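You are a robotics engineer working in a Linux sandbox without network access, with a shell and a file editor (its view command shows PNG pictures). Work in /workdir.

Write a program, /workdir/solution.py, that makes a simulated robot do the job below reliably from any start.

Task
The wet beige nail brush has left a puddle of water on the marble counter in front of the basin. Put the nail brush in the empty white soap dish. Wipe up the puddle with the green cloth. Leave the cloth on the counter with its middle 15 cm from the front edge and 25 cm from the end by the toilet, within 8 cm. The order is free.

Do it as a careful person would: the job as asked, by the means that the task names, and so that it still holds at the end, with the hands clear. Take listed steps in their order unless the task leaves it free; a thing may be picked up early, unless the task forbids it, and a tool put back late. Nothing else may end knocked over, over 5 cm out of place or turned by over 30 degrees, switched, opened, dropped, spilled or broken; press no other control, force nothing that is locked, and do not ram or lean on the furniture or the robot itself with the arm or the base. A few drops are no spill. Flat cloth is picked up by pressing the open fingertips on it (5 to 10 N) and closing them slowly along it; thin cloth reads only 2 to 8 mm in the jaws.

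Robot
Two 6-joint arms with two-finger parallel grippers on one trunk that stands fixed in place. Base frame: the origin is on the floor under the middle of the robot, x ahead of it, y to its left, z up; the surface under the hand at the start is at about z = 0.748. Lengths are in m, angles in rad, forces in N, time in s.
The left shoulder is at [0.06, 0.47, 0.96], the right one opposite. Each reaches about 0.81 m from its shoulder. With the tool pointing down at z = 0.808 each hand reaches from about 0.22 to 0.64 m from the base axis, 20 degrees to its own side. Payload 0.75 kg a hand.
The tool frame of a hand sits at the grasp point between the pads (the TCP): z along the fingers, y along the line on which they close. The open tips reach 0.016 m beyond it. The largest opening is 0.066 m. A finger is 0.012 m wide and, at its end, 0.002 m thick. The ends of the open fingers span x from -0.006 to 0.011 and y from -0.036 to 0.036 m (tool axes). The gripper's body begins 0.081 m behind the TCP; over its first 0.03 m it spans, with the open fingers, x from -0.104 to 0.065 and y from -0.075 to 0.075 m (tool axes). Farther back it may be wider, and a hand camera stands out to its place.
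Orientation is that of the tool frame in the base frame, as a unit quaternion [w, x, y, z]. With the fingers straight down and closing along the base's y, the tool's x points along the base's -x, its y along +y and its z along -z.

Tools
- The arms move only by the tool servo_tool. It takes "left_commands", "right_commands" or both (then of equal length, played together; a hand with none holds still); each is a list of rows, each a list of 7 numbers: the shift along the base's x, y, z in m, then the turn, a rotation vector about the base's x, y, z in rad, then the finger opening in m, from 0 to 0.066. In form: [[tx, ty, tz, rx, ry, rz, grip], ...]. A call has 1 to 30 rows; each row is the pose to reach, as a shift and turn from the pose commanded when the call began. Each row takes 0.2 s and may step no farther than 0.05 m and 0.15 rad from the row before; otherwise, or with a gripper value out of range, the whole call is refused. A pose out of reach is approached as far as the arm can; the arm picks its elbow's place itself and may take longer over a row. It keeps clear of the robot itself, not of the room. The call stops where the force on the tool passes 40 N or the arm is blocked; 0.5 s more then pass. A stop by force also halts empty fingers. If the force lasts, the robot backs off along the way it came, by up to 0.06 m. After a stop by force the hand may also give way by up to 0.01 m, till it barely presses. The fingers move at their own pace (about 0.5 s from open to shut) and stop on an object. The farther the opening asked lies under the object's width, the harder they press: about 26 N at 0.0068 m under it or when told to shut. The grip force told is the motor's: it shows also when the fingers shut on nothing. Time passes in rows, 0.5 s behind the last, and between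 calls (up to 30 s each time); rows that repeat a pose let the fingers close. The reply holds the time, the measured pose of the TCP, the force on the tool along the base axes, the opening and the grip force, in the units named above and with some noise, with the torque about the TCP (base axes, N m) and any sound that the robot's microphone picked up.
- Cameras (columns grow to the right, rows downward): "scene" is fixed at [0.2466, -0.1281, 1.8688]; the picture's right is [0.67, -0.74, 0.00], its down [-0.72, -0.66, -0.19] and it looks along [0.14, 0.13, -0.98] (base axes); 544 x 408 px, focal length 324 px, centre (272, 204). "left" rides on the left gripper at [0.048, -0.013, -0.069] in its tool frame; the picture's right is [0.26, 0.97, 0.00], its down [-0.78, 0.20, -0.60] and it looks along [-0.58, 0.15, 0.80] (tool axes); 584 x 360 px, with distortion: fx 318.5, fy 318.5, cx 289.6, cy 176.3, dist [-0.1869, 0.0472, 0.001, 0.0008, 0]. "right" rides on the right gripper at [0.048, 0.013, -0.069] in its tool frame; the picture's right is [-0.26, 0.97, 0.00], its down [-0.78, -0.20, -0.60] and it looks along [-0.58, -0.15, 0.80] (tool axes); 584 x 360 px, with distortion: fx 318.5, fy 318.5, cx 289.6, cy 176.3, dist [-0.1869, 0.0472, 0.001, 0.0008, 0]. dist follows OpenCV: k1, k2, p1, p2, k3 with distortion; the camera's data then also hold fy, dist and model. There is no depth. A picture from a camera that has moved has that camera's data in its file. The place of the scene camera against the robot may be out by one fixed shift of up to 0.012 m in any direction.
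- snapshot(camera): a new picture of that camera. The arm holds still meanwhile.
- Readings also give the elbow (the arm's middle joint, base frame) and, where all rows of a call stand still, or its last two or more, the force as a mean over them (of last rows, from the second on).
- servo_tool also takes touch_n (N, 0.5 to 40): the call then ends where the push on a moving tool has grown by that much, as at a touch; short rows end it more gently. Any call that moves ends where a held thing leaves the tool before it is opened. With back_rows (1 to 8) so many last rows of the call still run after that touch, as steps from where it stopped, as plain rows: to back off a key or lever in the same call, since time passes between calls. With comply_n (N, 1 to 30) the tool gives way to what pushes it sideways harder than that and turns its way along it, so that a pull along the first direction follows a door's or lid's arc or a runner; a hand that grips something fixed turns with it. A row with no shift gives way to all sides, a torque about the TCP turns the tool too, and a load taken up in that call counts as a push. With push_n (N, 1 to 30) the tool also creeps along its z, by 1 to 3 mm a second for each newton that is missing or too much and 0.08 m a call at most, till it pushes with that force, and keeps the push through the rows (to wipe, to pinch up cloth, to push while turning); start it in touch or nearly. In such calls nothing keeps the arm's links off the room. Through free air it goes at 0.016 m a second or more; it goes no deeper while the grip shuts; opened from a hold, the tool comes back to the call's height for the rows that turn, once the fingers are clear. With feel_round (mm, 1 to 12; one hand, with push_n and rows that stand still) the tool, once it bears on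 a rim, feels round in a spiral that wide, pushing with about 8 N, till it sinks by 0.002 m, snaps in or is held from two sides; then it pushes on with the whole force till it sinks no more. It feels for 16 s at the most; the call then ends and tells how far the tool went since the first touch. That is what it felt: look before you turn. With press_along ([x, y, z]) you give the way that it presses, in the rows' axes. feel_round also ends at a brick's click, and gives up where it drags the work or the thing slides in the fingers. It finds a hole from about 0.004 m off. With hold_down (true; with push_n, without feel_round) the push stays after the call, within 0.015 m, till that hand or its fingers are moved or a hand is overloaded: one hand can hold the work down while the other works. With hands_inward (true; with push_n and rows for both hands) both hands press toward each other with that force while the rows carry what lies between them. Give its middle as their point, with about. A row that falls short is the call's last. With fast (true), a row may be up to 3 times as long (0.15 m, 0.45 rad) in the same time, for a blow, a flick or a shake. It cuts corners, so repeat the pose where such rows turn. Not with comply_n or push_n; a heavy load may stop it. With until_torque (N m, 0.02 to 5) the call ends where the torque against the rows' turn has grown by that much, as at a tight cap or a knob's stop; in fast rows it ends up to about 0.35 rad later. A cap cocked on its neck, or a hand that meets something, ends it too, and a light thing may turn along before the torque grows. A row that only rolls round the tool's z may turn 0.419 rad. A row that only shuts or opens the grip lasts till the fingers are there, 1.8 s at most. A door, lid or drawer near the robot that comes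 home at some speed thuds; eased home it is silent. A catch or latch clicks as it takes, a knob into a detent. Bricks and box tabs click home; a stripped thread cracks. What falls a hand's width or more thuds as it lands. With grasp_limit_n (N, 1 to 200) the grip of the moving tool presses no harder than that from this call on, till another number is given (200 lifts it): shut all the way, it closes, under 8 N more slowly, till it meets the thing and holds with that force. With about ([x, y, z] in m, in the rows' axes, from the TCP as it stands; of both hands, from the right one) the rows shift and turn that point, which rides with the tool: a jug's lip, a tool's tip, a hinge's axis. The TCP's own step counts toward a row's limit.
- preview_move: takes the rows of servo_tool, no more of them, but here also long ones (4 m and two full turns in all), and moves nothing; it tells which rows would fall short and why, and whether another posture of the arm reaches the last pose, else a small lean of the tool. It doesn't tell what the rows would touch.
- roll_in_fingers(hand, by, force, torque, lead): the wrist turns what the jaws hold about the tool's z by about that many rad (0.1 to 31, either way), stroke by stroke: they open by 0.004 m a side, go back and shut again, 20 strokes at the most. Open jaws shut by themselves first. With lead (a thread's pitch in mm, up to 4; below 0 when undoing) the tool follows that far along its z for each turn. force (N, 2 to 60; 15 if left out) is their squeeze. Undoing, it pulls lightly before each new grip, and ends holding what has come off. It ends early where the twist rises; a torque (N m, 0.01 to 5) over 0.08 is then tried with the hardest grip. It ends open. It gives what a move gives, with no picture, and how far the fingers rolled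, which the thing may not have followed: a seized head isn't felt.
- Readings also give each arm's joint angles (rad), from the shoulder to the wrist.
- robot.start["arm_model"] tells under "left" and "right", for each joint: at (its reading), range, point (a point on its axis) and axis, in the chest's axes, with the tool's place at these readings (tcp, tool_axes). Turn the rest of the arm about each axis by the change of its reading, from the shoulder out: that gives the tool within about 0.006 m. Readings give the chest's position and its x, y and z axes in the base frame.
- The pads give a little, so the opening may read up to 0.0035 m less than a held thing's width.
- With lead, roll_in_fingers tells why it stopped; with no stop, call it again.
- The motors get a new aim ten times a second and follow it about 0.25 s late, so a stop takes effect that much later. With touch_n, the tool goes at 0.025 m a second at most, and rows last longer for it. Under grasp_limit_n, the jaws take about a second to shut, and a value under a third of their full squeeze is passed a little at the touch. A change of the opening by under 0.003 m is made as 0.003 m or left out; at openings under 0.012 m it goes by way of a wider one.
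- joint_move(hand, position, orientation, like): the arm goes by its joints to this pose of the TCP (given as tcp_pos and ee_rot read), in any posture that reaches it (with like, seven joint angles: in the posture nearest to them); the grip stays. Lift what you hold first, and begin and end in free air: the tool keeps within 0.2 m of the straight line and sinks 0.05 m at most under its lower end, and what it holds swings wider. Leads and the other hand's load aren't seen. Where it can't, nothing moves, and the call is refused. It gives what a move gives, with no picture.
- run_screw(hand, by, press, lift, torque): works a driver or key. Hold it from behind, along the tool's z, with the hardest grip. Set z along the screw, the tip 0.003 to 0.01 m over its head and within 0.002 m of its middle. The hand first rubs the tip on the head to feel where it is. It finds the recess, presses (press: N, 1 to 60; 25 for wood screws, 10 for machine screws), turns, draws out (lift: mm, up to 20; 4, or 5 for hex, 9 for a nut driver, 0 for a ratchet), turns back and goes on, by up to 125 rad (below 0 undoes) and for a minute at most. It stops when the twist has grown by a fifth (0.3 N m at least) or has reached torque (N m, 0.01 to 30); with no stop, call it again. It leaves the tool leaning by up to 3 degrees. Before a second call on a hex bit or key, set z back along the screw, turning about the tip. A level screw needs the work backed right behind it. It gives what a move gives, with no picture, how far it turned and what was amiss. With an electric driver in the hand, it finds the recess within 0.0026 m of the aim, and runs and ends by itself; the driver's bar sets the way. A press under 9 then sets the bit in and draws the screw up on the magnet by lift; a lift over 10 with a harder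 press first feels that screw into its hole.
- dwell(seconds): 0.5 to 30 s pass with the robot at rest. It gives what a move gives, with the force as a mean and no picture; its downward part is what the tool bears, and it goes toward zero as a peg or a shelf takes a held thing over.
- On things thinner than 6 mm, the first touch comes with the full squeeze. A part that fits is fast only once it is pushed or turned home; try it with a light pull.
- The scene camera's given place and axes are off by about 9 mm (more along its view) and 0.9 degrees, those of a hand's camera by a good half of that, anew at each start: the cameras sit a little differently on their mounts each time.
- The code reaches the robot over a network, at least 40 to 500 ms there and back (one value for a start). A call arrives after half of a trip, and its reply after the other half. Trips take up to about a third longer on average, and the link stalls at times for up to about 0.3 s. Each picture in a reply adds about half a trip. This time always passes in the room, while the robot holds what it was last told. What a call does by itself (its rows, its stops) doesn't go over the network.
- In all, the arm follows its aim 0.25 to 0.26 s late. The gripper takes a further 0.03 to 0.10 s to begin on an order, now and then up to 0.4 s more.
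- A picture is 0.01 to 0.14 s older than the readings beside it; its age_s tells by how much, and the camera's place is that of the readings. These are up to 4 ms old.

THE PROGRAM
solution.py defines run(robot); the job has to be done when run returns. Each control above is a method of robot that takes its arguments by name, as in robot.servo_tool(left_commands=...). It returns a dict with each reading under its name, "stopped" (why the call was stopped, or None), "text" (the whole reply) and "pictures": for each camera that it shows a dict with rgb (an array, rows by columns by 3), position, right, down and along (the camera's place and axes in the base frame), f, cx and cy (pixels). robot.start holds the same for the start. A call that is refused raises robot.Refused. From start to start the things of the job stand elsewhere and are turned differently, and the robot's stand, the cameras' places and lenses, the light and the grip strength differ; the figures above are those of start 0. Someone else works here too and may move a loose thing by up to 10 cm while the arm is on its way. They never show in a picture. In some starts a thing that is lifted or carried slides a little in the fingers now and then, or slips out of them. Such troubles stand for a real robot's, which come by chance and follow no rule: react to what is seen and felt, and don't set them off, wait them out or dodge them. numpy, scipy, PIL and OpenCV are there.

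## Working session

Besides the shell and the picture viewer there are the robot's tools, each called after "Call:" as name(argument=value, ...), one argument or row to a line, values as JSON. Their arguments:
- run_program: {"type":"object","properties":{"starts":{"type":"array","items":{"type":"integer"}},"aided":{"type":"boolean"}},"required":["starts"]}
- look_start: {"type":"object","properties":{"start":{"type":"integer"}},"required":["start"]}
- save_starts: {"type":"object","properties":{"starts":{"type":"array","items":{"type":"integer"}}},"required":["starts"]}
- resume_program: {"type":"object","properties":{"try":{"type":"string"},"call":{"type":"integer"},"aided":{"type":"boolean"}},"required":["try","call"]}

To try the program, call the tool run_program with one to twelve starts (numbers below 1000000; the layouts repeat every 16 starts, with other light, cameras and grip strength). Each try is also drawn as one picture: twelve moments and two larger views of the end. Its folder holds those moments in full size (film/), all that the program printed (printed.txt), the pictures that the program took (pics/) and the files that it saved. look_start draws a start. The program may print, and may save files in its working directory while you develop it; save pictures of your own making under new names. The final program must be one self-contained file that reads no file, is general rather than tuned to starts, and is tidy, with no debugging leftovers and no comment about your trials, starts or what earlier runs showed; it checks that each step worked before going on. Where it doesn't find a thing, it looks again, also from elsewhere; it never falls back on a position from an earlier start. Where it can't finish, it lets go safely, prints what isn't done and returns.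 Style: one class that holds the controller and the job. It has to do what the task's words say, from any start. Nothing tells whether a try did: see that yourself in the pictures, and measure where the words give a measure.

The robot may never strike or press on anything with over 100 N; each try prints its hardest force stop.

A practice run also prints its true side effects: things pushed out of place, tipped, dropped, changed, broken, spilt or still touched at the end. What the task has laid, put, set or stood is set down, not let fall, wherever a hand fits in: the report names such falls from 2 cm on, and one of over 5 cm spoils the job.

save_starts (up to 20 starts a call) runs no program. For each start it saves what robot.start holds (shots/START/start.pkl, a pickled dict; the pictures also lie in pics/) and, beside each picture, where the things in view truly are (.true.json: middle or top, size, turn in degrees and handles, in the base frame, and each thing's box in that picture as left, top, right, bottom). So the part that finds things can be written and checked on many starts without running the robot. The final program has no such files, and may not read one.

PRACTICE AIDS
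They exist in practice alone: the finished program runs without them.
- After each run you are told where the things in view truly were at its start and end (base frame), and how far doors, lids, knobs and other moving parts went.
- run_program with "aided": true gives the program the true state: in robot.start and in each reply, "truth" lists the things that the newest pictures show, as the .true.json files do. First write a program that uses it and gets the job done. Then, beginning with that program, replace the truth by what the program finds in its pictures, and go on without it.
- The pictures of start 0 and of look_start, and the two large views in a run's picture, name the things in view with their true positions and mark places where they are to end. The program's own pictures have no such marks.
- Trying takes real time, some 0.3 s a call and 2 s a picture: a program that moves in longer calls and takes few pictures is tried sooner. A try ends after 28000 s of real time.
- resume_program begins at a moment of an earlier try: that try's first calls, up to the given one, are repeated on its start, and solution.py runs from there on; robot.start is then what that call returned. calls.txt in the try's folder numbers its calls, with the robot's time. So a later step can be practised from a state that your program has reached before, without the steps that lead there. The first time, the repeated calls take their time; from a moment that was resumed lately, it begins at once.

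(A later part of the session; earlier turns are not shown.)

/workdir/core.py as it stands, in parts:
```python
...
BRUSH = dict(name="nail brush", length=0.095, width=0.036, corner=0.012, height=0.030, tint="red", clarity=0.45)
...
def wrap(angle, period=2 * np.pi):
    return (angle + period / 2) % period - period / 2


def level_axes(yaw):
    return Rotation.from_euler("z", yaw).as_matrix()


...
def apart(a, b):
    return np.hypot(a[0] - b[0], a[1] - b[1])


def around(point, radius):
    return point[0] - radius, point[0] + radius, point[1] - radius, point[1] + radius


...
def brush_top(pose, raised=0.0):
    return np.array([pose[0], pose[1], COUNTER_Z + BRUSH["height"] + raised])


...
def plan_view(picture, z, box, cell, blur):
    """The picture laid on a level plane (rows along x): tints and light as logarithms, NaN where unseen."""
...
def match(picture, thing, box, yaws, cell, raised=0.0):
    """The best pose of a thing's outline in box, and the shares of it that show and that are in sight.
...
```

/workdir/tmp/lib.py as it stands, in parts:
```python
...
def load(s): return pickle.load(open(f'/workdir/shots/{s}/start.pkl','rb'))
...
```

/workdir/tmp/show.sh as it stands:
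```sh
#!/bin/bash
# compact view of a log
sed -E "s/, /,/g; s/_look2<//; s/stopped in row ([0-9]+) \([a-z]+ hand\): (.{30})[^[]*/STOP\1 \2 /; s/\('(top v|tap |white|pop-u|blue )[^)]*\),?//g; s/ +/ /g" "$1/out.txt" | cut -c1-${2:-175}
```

```bash
cd /workdir/tmp && for s in 83 118 116 77 111 91 119; do echo == $s; grep -E "TRUTH|DONE|shows_br|lies_in" ../runs/028_start$s/out.txt | sed -E 's/.*(.tilt.: [0-9]+).*/\1/; s/ +//; s/shows_bristles -> /b/; s/lies_in -> /L/' | tr '\n' ' ' ; echo; done; bash show.sh ../runs/028_start119 140 | awk '/TRUTH/{f=1} f' | head -120
```

```text
== 83
b0.0 b0.0 b0.0 'tilt':180 b1.0 b1.0 L1.0 DONETrue 
== 118
b0.0 b0.0 b0.0 'tilt':0 b0.0 b0.0 b0.0 b0.0 L1.0 DONEFalse 
== 116
b0.0 b0.0 b0.0 'tilt':180 b1.0 b1.0 L0.0 b1.0 b1.0 L1.0 DONETrue 
== 77
b0.0 b0.0 b0.0 b0.0 b0.0 'tilt':0 b0.0 b0.0 b0.0 b0.0 L1.0 DONEFalse 
== 111
b0.0 b0.0 b0.0 'tilt':180 b1.0 b1.0 L1.0 DONETrue 
== 91
b0.0 b0.0 b0.0 'tilt':0 b0.0 b0.0 b0.0 b0.0 L0.0 b0.0 b0.0 L1.0 DONEFalse 
== 119
b0.0 b0.0 b0.0 'tilt':90 b0.0 b0.0 b0.0 b0.0 b0.0 b0.0 b0.0 b0.0 b0.0 b0.0 b0.0 b0.0 b0.0 b0.0 b0.0 b0.0 b0.0 b0.0 b0.0 b0.0 b0.0 b0.0 b0.0 b0.0 b0.0 b0.0 b0.0 b0.0 b0.0 b0.0 b0.0 b0.0 b0.0 b0.0 b0.0 b0.0 b0.0 b0.0 b0.0 b0.0 b0.0 b0.0 b0.0 b0.0 b0.0 b1.0 b0.0 b0.0 b0.0 b0.0 b0.0 b0.0 b0.0 b0.0 b0.0 b0.0 b0.0 b0.0 b0.0 b0.0 b0.0 b0.0 b0.0 b0.0 b0.0 b0.0 b1.0 b0.0 L0.0 b0.0 b0.0 b0.0 b0.0 j.stow_brush(); say('DONE', j.on_back) 
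TRUTH {'name': 'nail brush','centre': [0.308,-0.058,0.766],'size': [0.095,0.036,0.034],'yaw': 178.0,'tilt': 90,'foot_top_z': [0.748,0.784]}
 28 snap scene #6 [search<find<stow_brush] [('nail ',[0.308,-0.058,0.766],178.0,90),('green',[0.638,0.372,0.76],None,None),('soap ',[0.376,-
 dish [0.37,-0.29] 81 shown 0.96 sight 1.00
 29 snap scene #7 [search<find<stow_brush] [('nail ',[0.308,-0.058,0.766],178.0,90),('green',[0.638,0.372,0.76],None,None),('soap ',[0.376,-
 brush [0.306,-0.08] 0 shown 0.54 sight 1.00
 30 57.3 r n15 d[-0.043,0.555,-0.102] -> [0.2583,-0.0915,0.8902] [0,0,-1] F[-6.0,-13.0,-1.0] gap 0.0660 [move<travel<take_brush] 3s
 31 snap right #8 [take_brush<stow_brush] [('nail ',[0.308,-0.058,0.766],178.0,90),('green',[0.638,0.372,0.76],None,None),('soap ',[0.376,-0
 brush [0.304,-0.06] -4 shown 0.40 sight 0.81
 shows_bristles -> 0.0
 32 60.4 r n5 d[0.046,0.032,-0.073] -> [0.3012,-0.0592,0.8169] [-4,0,0] F[-8.0,-14.0,2.0] gap 0.0660 [move<travel<take_brush] 1s
 33 snap right #9 [take_brush<stow_brush] [('nail ',[0.308,-0.058,0.766],178.0,90),('green',[0.638,0.372,0.76],None,None),('soap ',[0.376,-0
 brush [0.302,-0.071] -4 shown 0.40 sight 0.83
 shows_bristles -> 0.0
 34 62.4 r n1 d[0.001,-0.012,0.001] -> [0.3029,-0.0702,0.8056] [-4,0,0] F[10.0,16.0,-6.0] gap 0.0660 [move<travel<take_brush] 1s
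 35 63.7 r n1 d[-0.001,-0.001,0.012] -> [0.3032,-0.0696,0.817] [-4,0,0] F[9.0,15.0,-5.0] gap 0.0660 [move<travel<take_brush] 1s
 36 snap right #10 [take_brush<stow_brush] [('nail ',[0.308,-0.058,0.766],178.0,90),('green',[0.638,0.372,0.76],None,None),('soap ',[0.376,-
 brush [0.304,-0.072] -5 shown 0.40 sight 0.83
 shows_bristles -> 0.0
 37 67.1 r n5 d[0.0,0.0,-0.039] -> [0.3051,-0.0672,0.7964] [-5,0,1] F[3.0,2.0,5.0] gap 0.0660 [move<take_brush<stow_brush] 2s
 38 68.8 r n3 d[-0.002,-0.002,-0.018] -> [0.302,-0.0729,0.7753] [-4,0,0] F[-3.0,-8.0,3.0] gap 0.0660 [move<take_brush<stow_brush] 1s
 39 70.1 r n1 d[0.001,0.003,0.003] -> [0.3031,-0.0704,0.7762] [-4,0,0] F[-9.0,-14.0,3.0] gap 0.0660 [move<take_brush<stow_brush] 1s
 40 snap right #11 [take_brush<stow_brush] [('nail ',[0.308,-0.058,0.766],178.0,90),('green',[0.638,0.372,0.76],None,None),('soap ',[0.376,-
 brush [0.306,-0.057] -5 shown 0.35 sight 0.69
 shows_bristles -> 0.0
 41 72.5 r n3 d[0.0,0.0,0.042] -> [0.2998,-0.0755,0.8012] [-4,-1,-2] F[-1.0,-2.0,-8.0] gap 0.0660 [move<rise<travel] 1s
 42 73.6 r n1 d[0.003,0.005,0.017] -> [0.3031,-0.0693,0.8181] [-4,0,0] F[-1.0,-3.0,-8.0] gap 0.0660 [move<rise<travel] 1s
 43 74.8 r n1 d[0.003,0.012,-0.0] -> [0.3085,-0.0546,0.8318] [-5,0,1] F[-7.0,-13.0,-1.0] gap 0.0660 [move<travel<take_brush] 1s
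 44 76.0 r n1 d[-0.002,-0.002,-0.014] -> [0.3071,-0.0554,0.8225] [-6,0,0] F[-7.0,-16.0,2.0] gap 0.0660 [move<travel<take_brush] 1s
 45 snap right #12 [take_brush<stow_brush] [('nail ',[0.307,-0.06,0.766],-179.0,90),('green',[0.638,0.372,0.76],None,None),('soap ',[0.376,-
 brush [0.302,-0.074] -3 shown 0.39 sight 0.81
 shows_bristles -> 0.0
 46 78.0 r n1 d[-0.005,-0.019,-0.004] -> [0.2986,-0.0733,0.8036] [-2,0,-1] F[9.0,16.0,-6.0] gap 0.0660 [move<travel<take_brush] 1s
 47 79.2 r n1 d[0.003,-0.001,0.014] -> [0.3029,-0.0732,0.8176] [-2,0,0] F[8.0,16.0,-5.0] gap 0.0660 [move<travel<take_brush] 1s
 48 snap right #13 [take_brush<stow_brush] [('nail ',[0.307,-0.06,0.766],-179.0,90),('green',[0.638,0.372,0.76],None,None),('soap ',[0.376,-
 brush [0.304,-0.075] -1 shown 0.41 sight 0.83
 shows_bristles -> 0.0
 49 82.7 r n5 d[0.0,0.0,-0.04] -> [0.3053,-0.0707,0.796] [-2,0,1] F[1.0,3.0,5.0] gap 0.0660 [move<take_brush<stow_brush] 2s
 50 84.4 r n3 d[-0.002,-0.003,-0.018] -> [0.3015,-0.0768,0.7755] [-2,0,0] F[-6.0,-9.0,4.0] gap 0.0660 [move<take_brush<stow_brush] 1s
 51 85.5 r n1 d[0.001,0.004,0.003] -> [0.3031,-0.0742,0.7766] [-2,0,0] F[-8.0,-15.0,3.0] gap 0.0660 [move<take_brush<stow_brush] 1s
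 52 snap right #14 [take_brush<stow_brush] [('nail ',[0.307,-0.061,0.766],-178.0,90),('green',[0.638,0.372,0.76],None,None),('soap ',[0.376,
 brush [0.305,-0.061] -1 shown 0.36 sight 0.69
 shows_bristles -> 0.0
 53 88.0 r n3 d[0.0,0.0,0.041] -> [0.3005,-0.0781,0.7997] [-2,-1,-2] F[-0.0,-1.0,-9.0] gap 0.0660 [move<rise<travel] 1s
 54 89.2 r n1 d[0.003,0.004,0.018] -> [0.3037,-0.0729,0.8177] [-2,0,0] F[1.0,2.0,-8.0] gap 0.0660 [move<rise<travel] 1s
 55 90.5 r n1 d[0.001,0.012,0.0] -> [0.3081,-0.0579,0.8325] [-1,0,1] F[-7.0,-14.0,-1.0] gap 0.0660 [move<travel<take_brush] 1s
 56 91.7 r n1 d[-0.003,-0.003,-0.014] -> [0.3054,-0.0585,0.8231] [-1,0,0] F[-5.0,-8.0,2.0] gap 0.0660 [move<travel<take_brush] 1s
 57 snap right #15 [take_brush<stow_brush] [('nail ',[0.307,-0.063,0.766],-177.0,90),('green',[0.638,0.372,0.76],None,None),('soap ',[0.376,
 brush [0.302,-0.077] 0 shown 0.41 sight 0.83
 shows_bristles -> 0.0
 58 93.7 r n1 d[-0.003,-0.018,-0.005] -> [0.2986,-0.0775,0.8053] [0,0,-1] F[8.0,15.0,-5.0] gap 0.0660 [move<travel<take_brush] 1s
 59 94.8 r n1 d[0.003,0.001,0.013] -> [0.302,-0.0769,0.8173] [0,0,0] F[9.0,15.0,-4.0] gap 0.0660 [move<travel<take_brush] 1s
 60 snap right #16 [take_brush<stow_brush] [('nail ',[0.307,-0.063,0.766],-177.0,90),('green',[0.638,0.372,0.76],None,None),('soap ',[0.376,
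 brush [0.303,-0.078] 0 shown 0.40 sight 0.83
 shows_bristles -> 0.0
 61 98.3 r n5 d[0.0,0.0,-0.039] -> [0.3054,-0.0735,0.7944] [0,1,1] F[2.0,4.0,6.0] gap 0.0660 [move<take_brush<stow_brush] 2s
 62 99.9 r n3 d[-0.003,-0.003,-0.016] -> [0.3021,-0.0789,0.7766] [0,0,0] F[-2.0,-4.0,4.0] gap 0.0660 [move<take_brush<stow_brush] 1s
 63 snap right #17 [take_brush<stow_brush] [('nail ',[0.307,-0.063,0.766],-177.0,90),('green',[0.638,0.372,0.76],None,None),('soap ',[0.376,
 brush [0.305,-0.063] 0 shown 0.35 sight 0.67
 shows_bristles -> 0.0
 64 102.5 r n3 d[0.0,0.0,0.041] -> [0.2978,-0.0853,0.7987] [0,-1,-1] F[-2.0,-2.0,-8.0] gap 0.0660 [move<rise<travel] 2s
 65 104.0 r n2 d[0.004,0.006,0.019] -> [0.3018,-0.079,0.8174] [0,0,0] F[-2.0,-1.0,-8.0] gap 0.0660 [move<rise<travel] 1s
 66 105.1 r n1 d[0.003,0.016,0.001] -> [0.3093,-0.0608,0.8342] [0,1,1] F[-9.0,-15.0,2.0] gap 0.0660 [move<travel<take_brush] 1s
 67 106.3 r n1 d[-0.004,-0.002,-0.016] -> [0.3053,-0.0618,0.8178] [0,0,0] F[-8.0,-16.0,1.0] gap 0.0660 [move<travel<take_brush] 1s
 68 snap right #18 [take_brush<stow_brush] [('nail ',[0.305,-0.069,0.766],-172.0,90),('green',[0.638,0.372,0.76],None,None),('soap ',[0.376,
 brush [0.301,-0.083] 3 shown 0.40 sight 0.75
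 shows_bristles -> 0.0
 69 108.5 r n2 d[-0.004,-0.021,0.0] -> [0.2968,-0.0819,0.8048] [2,0,-1] F[9.0,17.0,-5.0] gap 0.0660 [move<travel<take_brush] 1s
 70 109.7 r n1 d[0.004,-0.001,0.013] -> [0.302,-0.0831,0.8172] [3,0,0] F[9.0,15.0,-4.0] gap 0.0660 [move<travel<take_brush] 1s
 71 snap right #19 [take_brush<stow_brush] [('nail ',[0.305,-0.069,0.766],-172.0,90),('green',[0.638,0.372,0.76],None,None),('soap ',[0.376,
 brush [0.303,-0.084] 3 shown 0.41 sight 0.83
 shows_bristles -> 0.0
 72 113.2 r n5 d[0.0,0.0,-0.039] -> [0.3048,-0.08,0.7966] [3,1,1] F[-1.0,1.0,5.0] gap 0.0660 [move<take_brush<stow_brush] 2s
 73 114.9 r n3 d[-0.003,-0.003,-0.019] -> [0.3023,-0.0841,0.778] [3,0,0] F[1.0,2.0,5.0] gap 0.0660 [move<take_brush<stow_brush] 1s
 74 snap right #20 [take_brush<stow_brush] [('nail ',[0.305,-0.069,0.766],-172.0,90),('green',[0.638,0.372,0.76],None,None),('soap ',[0.376,
 brush [0.302,-0.069] 4 shown 0.36 sight 0.69
 shows_bristles -> 0.0
 75 117.4 r n3 d[0.0,0.0,0.04] -> [0.2973,-0.0918,0.7981] [3,-1,-1] F[-1.0,-2.0,-7.0] gap 0.0660 [move<rise<travel] 1s
 76 118.8 r n2 d[0.005,0.008,0.02] -> [0.3025,-0.0834,0.817] [3,0,0] F[-1.0,-2.0,-9.0] gap 0.0660 [move<rise<travel] 1s
 77 119.9 r n1 d[-0.0,0.014,0.001] -> [0.3059,-0.0675,0.8316] [4,1,1] F[-8.0,-12.0,-1.0] gap 0.0660 [move<travel<take_brush] 1s
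 78 121.1 r n1 d[-0.004,-0.001,-0.014] -> [0.3025,-0.0678,0.8222] [4,0,0] F[-9.0,-14.0,1.0] gap 0.0660 [move<travel<take_brush] 1s
 79 snap right #21 [take_brush<stow_brush] [('nail ',[0.304,-0.075,0.766],-169.0,90),('green',[0.638,0.372,0.76],None,None),('soap ',[0.376,
 brush [0.301,-0.089] 9 shown 0.41 sight 0.86
 shows_bristles -> 0.0
 80 123.3 r n2 d[0.0,0.0,0.036] -> [0.3004,-0.0701,0.8394] [4,-1,-1] F[-0.0,-2.0,-10.0] gap 0.0660 [move<rise<travel] 1s
 81 124.6 r n1 d[0.002,0.002,0.019] -> [0.302,-0.0658,0.8585] [4,0,0] F[3.0,4.0,-6.0] gap 0.0660 [move<rise<travel] 1s
 82 128.5 r n15 d[-0.002,-0.574,0.129] -> [0.2995,-0.6296,1.0067] [0,1,2] F[-9.0,7.0,-6.0] gap 0.0660 [move<travel<park] 3s
 83 snap scene #22 [search<find<stow_brush] [('nail ',[0.304,-0.075,0.766],-169.0,90),('green',[0.638,0.372,0.76],None,None),('soap ',[0.376
 dish [0.37,-0.29] 80 shown 0.96 sight 1.00
 84 snap scene #23 [search<find<stow_brush] [('nail ',[0.304,-0.075,0.766],-169.0,90),('green',[0.638,0.372,0.76],None,None),('soap ',[0.376
 brush [0.306,-0.094] 10 shown 0.58 sight 1.00
 85 134.1 r n14 d[-0.043,0.527,-0.12] -> [0.2609,-0.1118,0.8855] [9,0,0] F[-7.0,-13.0,-1.0] gap 0.0660 [move<travel<take_brush] 3s
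 86 snap right #24 [take_brush<stow_brush] [('nail ',[0.304,-0.075,0.766],-169.0,90),('green',[0.638,0.372,0.76],None,None),('soap ',[0.376,
 brush [0.302,-0.092] 7 shown 0.48 sight 1.00
 shows_bristles -> 0.0
 87 137.0 r n5 d[0.041,0.02,-0.067] -> [0.2974,-0.0903,0.8181] [8,0,0] F[-9.0,-13.0,2.0] gap 0.0660 [move<travel<take_brush] 2s
 88 snap right #25 [take_brush<stow_brush] [('nail ',[0.304,-0.075,0.766],-169.0,90),('green',[0.638,0.372,0.76],None,None),('soap ',[0.376,
 brush [0.303,-0.09] 7 shown 0.42 sight 0.83
 shows_bristles -> 0.0
 89 140.5 r n6 d[0.0,0.0,-0.04] -> [0.3007,-0.0872,0.7816] [7,0,0] F[1.0,3.0,4.0] gap 0.0660 [move<take_brush<stow_brush] 2s
 90 141.6 r n1 d[-0.003,-0.003,-0.004] -> [0.2985,-0.0908,0.7774] [7,0,0] F[2.0,5.0,5.0] gap 0.0660 [move<take_brush<stow_brush] 1s
 91 snap right #26 [take_brush<stow_brush] [('nail ',[0.304,-0.075,0.766],-169.0,90),('green',[0.638,0.372,0.76],None,None),('soap ',[0.376,
 brush [0.302,-0.076] 8 shown 0.39 sight 0.72
 shows_bristles -> 0.0
 92 144.1 r n3 d[0.0,0.0,0.041] -> [0.2932,-0.0995,0.7992] [7,-1,-2] F[0.0,-2.0,-8.0] gap 0.0660 [move<rise<travel] 1s
 93 145.5 r n2 d[0.005,0.009,0.019] -> [0.2986,-0.0901,0.8168] [7,0,0] F[-2.0,-2.0,-9.0] gap 0.0660 [move<rise<travel] 1s
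 94 146.7 r n1 d[0.003,0.014,0.001] -> [0.3056,-0.075,0.8302] [8,0,1] F[-6.0,-12.0,-1.0] gap 0.0660 [move<travel<take_brush] 1s
 95 147.9 r n1 d[-0.004,-0.001,-0.012] -> [0.3023,-0.0738,0.8236] [8,0,0] F[-6.0,-11.0,1.0] gap 0.0660 [move<travel<take_brush] 1s
 96 149.1 r n1 d[-0.0,-0.002,-0.006] -> [0.3017,-0.0748,0.818] [8,0,0] F[-6.0,-11.0,3.0] gap 0.0660 [move<travel<take_brush] 1s
 97 snap right #27 [take_brush<stow_brush] [('nail ',[0.302,-0.075,0.765],-165.0,77),('green',[0.638,0.372,0.76],None,None),('soap ',[0.376,
 brush [0.302,-0.087] 9 shown 0.39 sight 0.83
 shows_bristles -> 0.0
 98 151.1 r n1 d[0.0,-0.012,0.0] -> [0.3011,-0.0848,0.8104] [9,0,0] F[7.0,12.0,-1.0] gap 0.0660 [move<travel<take_brush] 1s
 99 152.2 r n1 d[0.001,-0.002,0.008] -> [0.3004,-0.0886,0.8122] [8,0,0] F[9.0,16.0,-5.0] gap 0.0660 [move<travel<take_brush] 1s
100 153.3 r n1 d[0.002,0.002,0.006] -> [0.3014,-0.0881,0.8154] [8,0,0] F[4.0,9.0,-6.0] gap 0.0660 [move<travel<take_brush] 1s
101 snap right #28 [take_brush<stow_brush] [('nail ',[0.302,-0.075,0.765],-165.0,77),('green',[0.638,0.372,0.76],None,None),('soap ',[0.376,
 brush [0.298,-0.073] 9 shown 0.32 sight 0.69
102 155.7 r n3 d[0.0,0.0,0.043] -> [0.301,-0.0889,0.8548] [8,0,0] F[-2.0,-1.0,-8.0] gap 0.0660 [move<rise<travel] 1s
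103 157.1 r n2 d[-0.048,-0.006,0.033] -> [0.2587,-0.0906,0.895] [8,0,0] F[8.0,14.0,-2.0] gap 0.0660 [move<travel<take_brush] 1s
104 snap right #29 [take_brush<stow_brush] [('nail ',[0.302,-0.075,0.765],-165.0,77),('green',[0.638,0.372,0.76],None,None),('soap ',[0.376,
 brush [0.3,-0.089] 10 shown 0.49 sight 1.00
```

```bash
cd /workdir/tmp && python3 vl.py 028_start119 6 14; cat vl.py
```

```text
import sys,pickle,numpy as np,cv2
from lib import *
log=pickle.load(open(f'../runs/{sys.argv[1]}/log.pkl','rb'))
a,b=(int(sys.argv[2]),int(sys.argv[3])) if len(sys.argv)>2 else (0,99)
ims=[label(cv2.resize(gam(e[1]['rgb']),(438,270)),f"#{i} tilt {e[3].get('nail brush',{}).get('tilt')}") for i,e in list(enumerate(log))[a:b]]
save('v2.png',grid(ims,4))
```

View /workdir/tmp/v2.png

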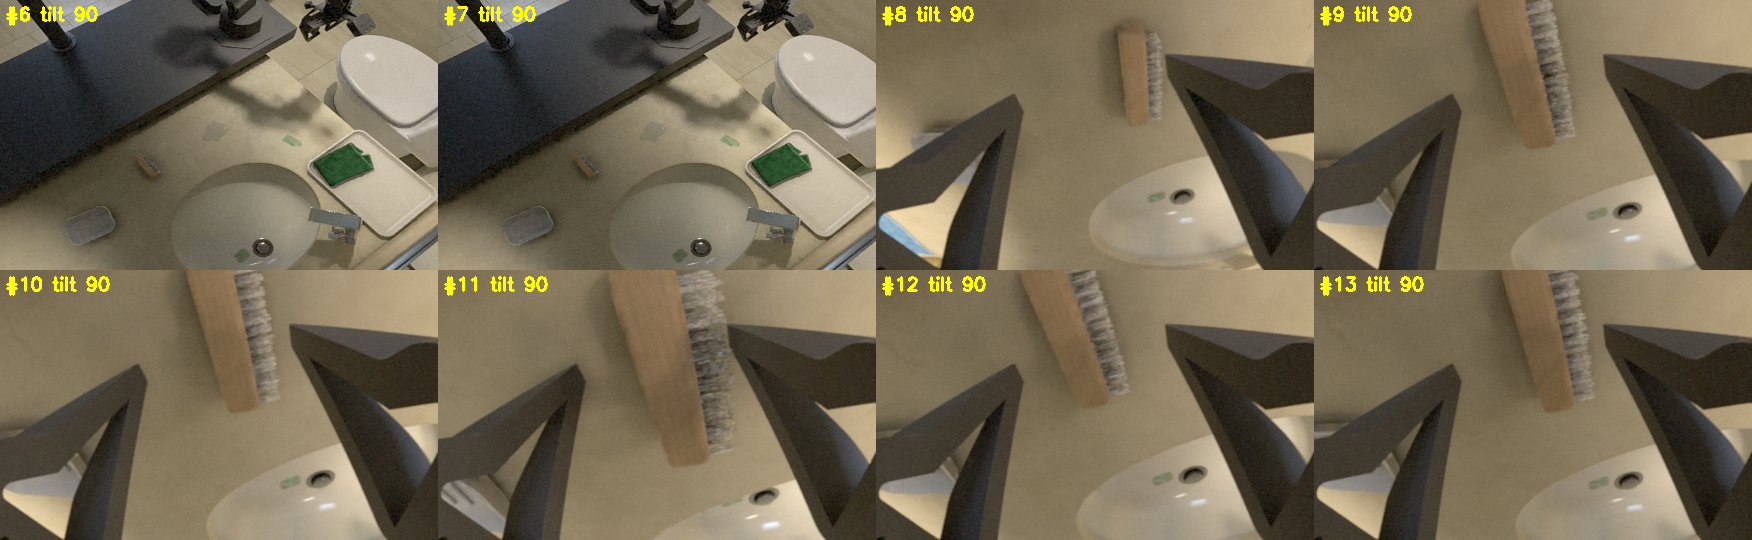

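```bash
cd /workdir/tmp && cat > tk4.py <<'EOF'
import pickle,glob,sys,numpy as np,cv2,multiprocessing as mp
sys.path.insert(0,'..')
from core import *
cv2.setNumThreads(1)
def fit(p,thing,box,raised):
    pose,_,_=match(p,thing,box,np.radians(np.arange(0,180,10)),0.003,raised)
    return match(p,thing,around(pose,0.008),pose[2]+np.radians(np.arange(-9,10,1.5)),0.001,raised)
log=pickle.load(open('../runs/028_start119/log.pkl','rb'))
def one(i):
    cam,p,r,T,who=log[i]; b=T['nail brush']
    p=dict(p,free=np.float32(p['free'])); rr=0.009 if b['centre'][2]>0.772 else 0
    s='%3d %s camz %.2f tilt %d d%d: '%(i,cam[0],p['position'][2],b['tilt'],rr>0)
    for th in (BRUSH,)+tuple(dict(BRUSH,width=w,corner=0.004,height=h) for w,h in((0.017,0.03),(0.02,0.03),(0.023,0.03),(0.02,0.034))):
        pose,shown,sight=fit(p,th,around(b['centre'],0.06),rr)
        y=np.radians(b['yaw'])
        e=(pose[:2]-b['centre'][:2])@level_axes(y)[:2,:2]*1000
        s+=' %3.0f %3.0f %3.0f %.2f/%.2f |'%(*e,np.degrees(wrap(pose[2]-y,np.pi)),shown,sight)
    return s
if __name__=='__main__':
    idx=[i for i,e in enumerate(log) if i>5 and (e[0]=='scene' or e[2][e[0]+'_finger_gap']>0.06)]
    with mp.Pool() as P: print('\n'.join(P.map(one,idx[:8]+idx[8::5]+idx[-6:])))
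EOF
python3 tk4.py
```

```text
  6 s camz 1.79 tilt 90 d0:    3  21   2 0.57/1.00 |   2  14  -1 0.74/1.00 |   4  14   2 0.78/1.00 |   3  14   0 0.77/1.00 |   3  14   2 0.78/1.00 |
  7 s camz 1.79 tilt 90 d0:    1  22   2 0.54/1.00 |   2  15  -1 0.78/1.00 |   2  15   2 0.83/1.00 |   3  15   0 0.83/1.00 |   1  15   2 0.83/1.00 |
  8 r camz 0.97 tilt 90 d0:    4   2  -2 0.40/0.81 |   4   9  -5 0.71/1.00 |   4   9  -3 0.83/1.00 |   5   9  -2 0.82/1.00 |   7   9  -2 0.83/1.00 |
  9 r camz 0.89 tilt 90 d0:    6  13  -2 0.40/0.83 |   4   6  -5 0.61/0.86 |   6   6  -3 0.71/0.83 |   6   6  -3 0.71/0.83 |   9   5  -3 0.72/0.83 |
 10 r camz 0.89 tilt 90 d0:    4  14  -4 0.40/0.83 |   4   7  -2 0.64/0.83 |   4   7  -3 0.71/0.83 |   5   7  -2 0.67/0.81 |   8   6  -3 0.67/0.78 |
 11 r camz 0.85 tilt 90 d0:    4  14  -2 0.39/0.83 |   3   7  -3 0.69/0.86 |   3   7  -3 0.74/0.89 |   3   7  -3 0.70/0.86 |   9   6  -3 0.70/0.83 |
 12 r camz 0.90 tilt 90 d0:    5  14  -4 0.39/0.81 |   4   7  -3 0.61/0.83 |   6   7  -4 0.71/0.83 |   5   7  -4 0.69/0.81 |   8   6  -4 0.68/0.78 |
 13 r camz 0.89 tilt 90 d0:    3  15  -2 0.41/0.83 |   3   8  -3 0.65/0.83 |   4   8  -2 0.72/0.83 |   4   7  -4 0.69/0.81 |   7   7  -4 0.67/0.78 |
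 14 r camz 0.85 tilt 90 d0:    4  15  -2 0.40/0.81 |   2   7  -3 0.69/0.86 |   2   8  -3 0.76/0.89 |   4   7  -3 0.71/0.83 |   8   7  -3 0.72/0.83 |
 19 r camz 0.89 tilt 90 d0:    4  15  -5 0.41/0.83 |   3   8  -4 0.66/0.83 |   4   8  -4 0.72/0.83 |   5   7  -3 0.70/0.81 |   8   7  -4 0.68/0.78 |
 24 r camz 0.96 tilt 90 d0:    5  16  -3 0.48/1.00 |   4   9  -4 0.72/1.00 |   5   9  -2 0.82/1.00 |   5   9  -4 0.80/1.00 |   7  10  -2 0.82/1.00 |
 29 r camz 0.97 tilt 77 d0:    6  13  -5 0.49/1.00 |   5   6  -3 0.65/1.00 |   6   7  -3 0.78/1.00 |   5   7  -3 0.81/1.00 |   7   6  -3 0.80/1.00 |
 34 r camz 0.85 tilt 90 d0:    1  -0  -2 0.37/0.64 |   2   8  -3 0.75/0.89 |   3   7  -3 0.77/0.89 |   3   7  -3 0.73/0.86 |   8   7  -2 0.73/0.83 |
 39 s camz 1.79 tilt 90 d0:    5  18  -1 0.56/1.00 |   7  12   2 0.72/1.00 |   6  13  -1 0.83/1.00 |   5  12  -1 0.85/1.00 |   5  13  -1 0.83/1.00 |
 44 r camz 1.05 tilt 90 d0:    3  15  -5 0.47/0.92 |   2   8  -5 0.62/1.00 |   2   9  -3 0.69/0.97 |   3  10  -3 0.74/0.97 |   3  10  -3 0.69/0.97 |
 49 r camz 0.89 tilt 77 d0:    3  12  -4 0.38/0.81 |   3   4  -4 0.55/0.83 |   3   5  -4 0.69/0.83 |   4   5  -4 0.68/0.81 |   7   5  -4 0.66/0.78 |
 56 s camz 1.79 tilt 90 d0:    2  22   4 0.57/1.00 |   3  18   0 0.67/1.00 |   3  19   0 0.77/1.00 |   3  18   0 0.82/1.00 |   2  19   0 0.77/1.00 |
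 61 r camz 0.89 tilt 90 d0:    2  -0  -2 0.37/0.69 |   3   8  -2 0.70/0.86 |   5   8  -3 0.72/0.83 |   5   8  -2 0.70/0.81 |   8   7  -3 0.68/0.78 |
 66 r camz 0.89 tilt 90 d0:    3  -0  -2 0.37/0.67 |   3   7  -3 0.68/0.86 |   5   7  -3 0.73/0.83 |   4   7  -3 0.72/0.83 |   8   7  -3 0.71/0.81 |
 71 r camz 0.89 tilt 90 d0:    5  14  -2 0.39/0.83 |   4   7  -3 0.63/0.83 |   6   6  -4 0.72/0.83 |   6   6  -4 0.70/0.81 |   8   6  -2 0.68/0.78 |
 76 r camz 0.89 tilt 90 d0:    5  14  -4 0.38/0.83 |   4   7  -3 0.64/0.83 |   6   6  -2 0.72/0.83 |   6   6  -4 0.70/0.81 |   9   5  -4 0.69/0.78 |
 81 r camz 0.89 tilt 90 d0:    4  -0  -2 0.37/0.67 |   4   8  -3 0.68/0.86 |   4   8  -2 0.72/0.83 |   6   7  -2 0.73/0.83 |   8   7  -3 0.73/0.83 |
 86 r camz 0.97 tilt 90 d0:    7  15  -2 0.47/1.00 |   7   9  -3 0.77/1.00 |   7   9  -4 0.86/1.00 |   7   9  -4 0.85/1.00 |   9   9  -4 0.86/1.00 |
 91 r camz 0.89 tilt 90 d0:    4  -0  -2 0.37/0.67 |   3   7  -3 0.68/0.86 |   5   7  -3 0.73/0.83 |   5   7  -3 0.72/0.83 |   8   7  -3 0.73/0.83 |
 99 s camz 1.79 tilt 77 d1:   -0   4   2 0.89/1.00 |  -0  12  -1 0.69/1.00 |  -1  10   2 0.68/1.00 |  -0   4  -2 0.78/1.00 |  -2  11   2 0.68/1.00 |
 96 r camz 0.98 tilt 90 d1:    3  18  -5 0.53/1.00 |   4  13  -5 0.82/1.00 |   4  12  -3 0.91/1.00 |   4  12  -5 0.89/1.00 |   6  12  -5 0.92/1.00 |
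 97 r camz 0.99 tilt 88 d1:    2  16  -5 0.51/1.00 |   2  11  -2 0.80/1.00 |   3  10  -4 0.90/1.00 |   2  10  -4 0.89/1.00 |   4  10  -4 0.91/1.00 |
 98 s camz 1.79 tilt 77 d1:   -0   3  -1 0.92/1.00 |   1  11  -3 0.77/1.00 |  -2  11   1 0.72/1.00 |  -0   4  -3 0.76/1.00 |  -3  11   1 0.72/1.00 |
 99 s camz 1.79 tilt 77 d1:   -0   4   2 0.89/1.00 |  -0  12  -1 0.69/1.00 |  -1  10   2 0.68/1.00 |  -0   4  -2 0.78/1.00 |  -2  11   2 0.68/1.00 |
100 r camz 0.97 tilt 77 d1:    5  14  -6 0.50/1.00 |   4  10  -5 0.66/1.00 |   5  10  -3 0.83/1.00 |   5   9  -3 0.88/1.00 |   7   9  -3 0.87/1.00 |
101 r camz 0.99 tilt 77 d1:    2  14  -5 0.51/1.00 |   2   9  -4 0.59/1.00 |   1  10  -2 0.76/1.00 |   1  10  -2 0.86/1.00 |   4   9  -2 0.79/1.00 |
```

```bash
cd /workdir/tmp && cat > tk5.py <<'EOF'
import pickle,glob,sys,numpy as np,cv2,multiprocessing as mp
sys.path.insert(0,'..')
from core import *
cv2.setNumThreads(1)
WOOD=dict(BRUSH,width=0.021,corner=0.004)
def fit(p,thing,box,raised):
    pose,_,_=match(p,thing,box,np.radians(np.arange(0,180,10)),0.003,raised)
    return match(p,thing,around(pose,0.008),pose[2]+np.radians(np.arange(-9,10,1.5)),0.001,raised)
def rough(picture,brush,raised,across,half):
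    fine, coarse = (plan_view(picture, brush_top(brush, raised)[2], around(brush, 0.04), 0.0005, blur) for blur in (0.0005, 0.002))
    offset = (np.stack([fine["x"], fine["y"]], -1) - brush[:2]) @ level_axes(brush[2])[:2, :2]
    out=[]
    for a in across:
        core = fine["seen"] & np.all(np.abs(offset-(0,a)) < (0.03, half), -1)
        out.append(np.median(np.abs(fine["light"] - coarse["light"])[core]) if core.any() else 0)
    return out
def one(d):
    out=[]
    try: log=pickle.load(open(d+'/log.pkl','rb'))
    except Exception: return out
    for i,(cam,p,r,T,who) in enumerate(log):
        b=T.get('nail brush')
        if not b or cam=='scene' or r[cam+'_finger_gap']<0.06: continue
        if not ('take_brush' in who or 'settle' in who or who==''): continue
        if apart(r[cam+'_tcp_pos'],b['centre'])>0.13: continue
        p=dict(p,free=np.float32(p['free'])); rr=0.012 if b['centre'][2]>0.77 else 0
        A=fit(p,BRUSH,around(b['centre'],0.08),rr); B=fit(p,WOOD,around(b['centre'],0.08),rr)
        out.append(dict(d=d[8:],i=i,tilt=b['tilt'],z=p['position'][2],rr=rr,A=A[1:],B=B[1:],ra=rough(p,A[0],rr,[0],0.01)[0],rb=rough(p,B[0],rr,[-0.016,0,0.016],0.004)))
    return out
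if __name__=='__main__':
    with mp.Pool() as P: R=sum(P.map(one,sorted(glob.glob('../runs/01[4-9]_*')+glob.glob('../runs/02[014-8]_*')),1),[])
    pickle.dump(R,open('tk5.pkl','wb')); print(len(R))
EOF
time python3 tk5.py; cat > tk5b.py <<'EOF'
import pickle,numpy as np
R=pickle.load(open('tk5.pkl','rb'))
pc=lambda v:np.round(np.percentile(v,[0,2,50,98,100]),3)
for n,f in (('up',lambda t:t<60),('side',lambda t:60<=t<120),('back',lambda t:t>=120)):
    G=[r for r in R if f(r['tilt'])]; print(n,len(G))
    print('  B-A',pc([r['B'][0]-r['A'][0] for r in G]))
    print('  A/s',pc([r['A'][0]/max(r['A'][1],.01) for r in G]),'B/s',pc([r['B'][0]/max(r['B'][1],.01) for r in G]))
    print('  ra',pc([r['ra'] for r in G]),'mid',pc([r['rb'][1] for r in G]))
    print('  flankmax',pc([max(r['rb'][0],r['rb'][2]) for r in G]),'min',pc([min(r['rb'][0],r['rb'][2]) for r in G]))
for r in R:
    if (r['tilt']<60 and r['B'][0]-r['A'][0]>0.0) or r['tilt']>120: print(r['d'],r['i'],r['tilt'],'%.2f'%r['z'],r['rr'],np.round(r['A'],2),np.round(r['B'],2),np.round([r['ra'],*r['rb']],3))
EOF
python3 tk5b.py
```

```text
537
up 438
  B-A [-0.775 -0.738 -0.308 -0.043  0.05 ]
  A/s [0.    0.586 0.831 0.946 0.95 ] B/s [0.    0.    0.497 0.839 0.948]
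  ra [0.    0.008 0.011 0.018 0.022] mid [0.    0.    0.011 0.018 0.035]
  flankmax [0.    0.    0.019 0.094 0.18 ] min [0.    0.    0.011 0.019 0.038]
side 78
  B-A [-0.274  0.068  0.352  0.417  0.446]
  A/s [0.427 0.45  0.484 0.57  0.745] B/s [0.471 0.525 0.867 0.912 0.922]
  ra [0.009 0.01  0.019 0.04  0.04 ] mid [0.008 0.008 0.012 0.02  0.023]
  flankmax [0.013 0.019 0.079 0.124 0.129] min [0.008 0.011 0.016 0.035 0.067]
back 21
  B-A [-0.792 -0.788 -0.389 -0.048  0.025]
  A/s [0.53  0.542 0.754 0.817 0.818] B/s [0.    0.    0.542 0.718 0.741]
  ra [0.065 0.065 0.115 0.186 0.192] mid [0.    0.    0.037 0.176 0.186]
  flankmax [0.    0.    0.017 0.19  0.237] min [0.    0.    0.    0.031 0.035]
017_start88 6 0 0.82 0 [0.43 0.86] [0.44 1.  ] [0.013 0.038 0.009 0.012]
024_start126 2 180 0.94 0 [0.74 1.  ] [0. 0.] [0.11 0.   0.   0.  ]
024_start126 3 180 0.88 0 [0.47 0.64] [0.04 0.06] [0.151 0.237 0.    0.   ]
024_start126 4 180 0.84 0 [0.29 0.56] [0.11 0.17] [0.161 0.085 0.1   0.   ]
024_start126 9 180 0.96 0 [0.76 1.  ] [0. 0.] [0.11  0.004 0.    0.   ]
024_start126 10 180 0.89 0 [0.52 0.67] [0.07 0.14] [0.123 0.005 0.    0.   ]
024_start126 11 180 0.85 0 [0.28 0.44] [0.12 0.19] [0.115 0.005 0.    0.   ]
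024_start126 12 180 0.94 0 [0.52 0.64] [0.13 0.19] [0.084 0.017 0.072 0.   ]
026_start83 6 180 0.96 0 [0.79 1.  ] [0. 0.] [0.065 0.    0.    0.   ]
026_start83 7 180 0.88 0 [0.56 1.  ] [0.25 0.44] [0.104 0.021 0.037 0.03 ]
026_start83 8 180 0.83 0 [0.42 0.75] [0.44 0.81] [0.117 0.107 0.094 0.009]
026_start83 9 180 0.88 0 [0.58 1.  ] [0.26 0.47] [0.106 0.02  0.039 0.031]
027_start126 2 180 0.96 0 [0.75 1.  ] [0. 0.] [0.089 0.    0.    0.   ]
027_start126 6 180 0.96 0.012 [0.81 1.  ] [0.55 1.  ] [0.143 0.035 0.161 0.095]
028_start111 8 180 0.97 0 [0.78 1.  ] [0. 0.] [0.104 0.006 0.    0.   ]
028_start111 12 180 0.96 0.012 [0.73 1.  ] [0. 0.] [0.192 0.    0.    0.003]
028_start116 8 180 0.96 0 [0.7 1. ] [0. 0.] [0.065 0.007 0.    0.   ]
028_start116 12 168 0.96 0.012 [0.75 1.  ] [0.55 1.  ] [0.177 0.019 0.186 0.12 ]
028_start116 13 168 0.97 0.012 [0.81 1.  ] [0.54 1.  ] [0.146 0.026 0.156 0.102]
028_start116 14 180 0.95 0.012 [0.76 1.  ] [0.54 1.  ] [0.148 0.024 0.158 0.097]
028_start59 3 0 0.89 0 [0.08 0.08] [0.13 0.14] [0 0 0 0]
028_start83 8 180 0.96 0 [0.52 0.64] [0.1  0.17] [0.088 0.014 0.067 0.   ]
028_start83 12 180 0.95 0.012 [0.82 1.  ] [0.54 1.  ] [0.139 0.022 0.136 0.083]
real	0m26.005s
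user	0m40.349s
sys	0m6.322s
```

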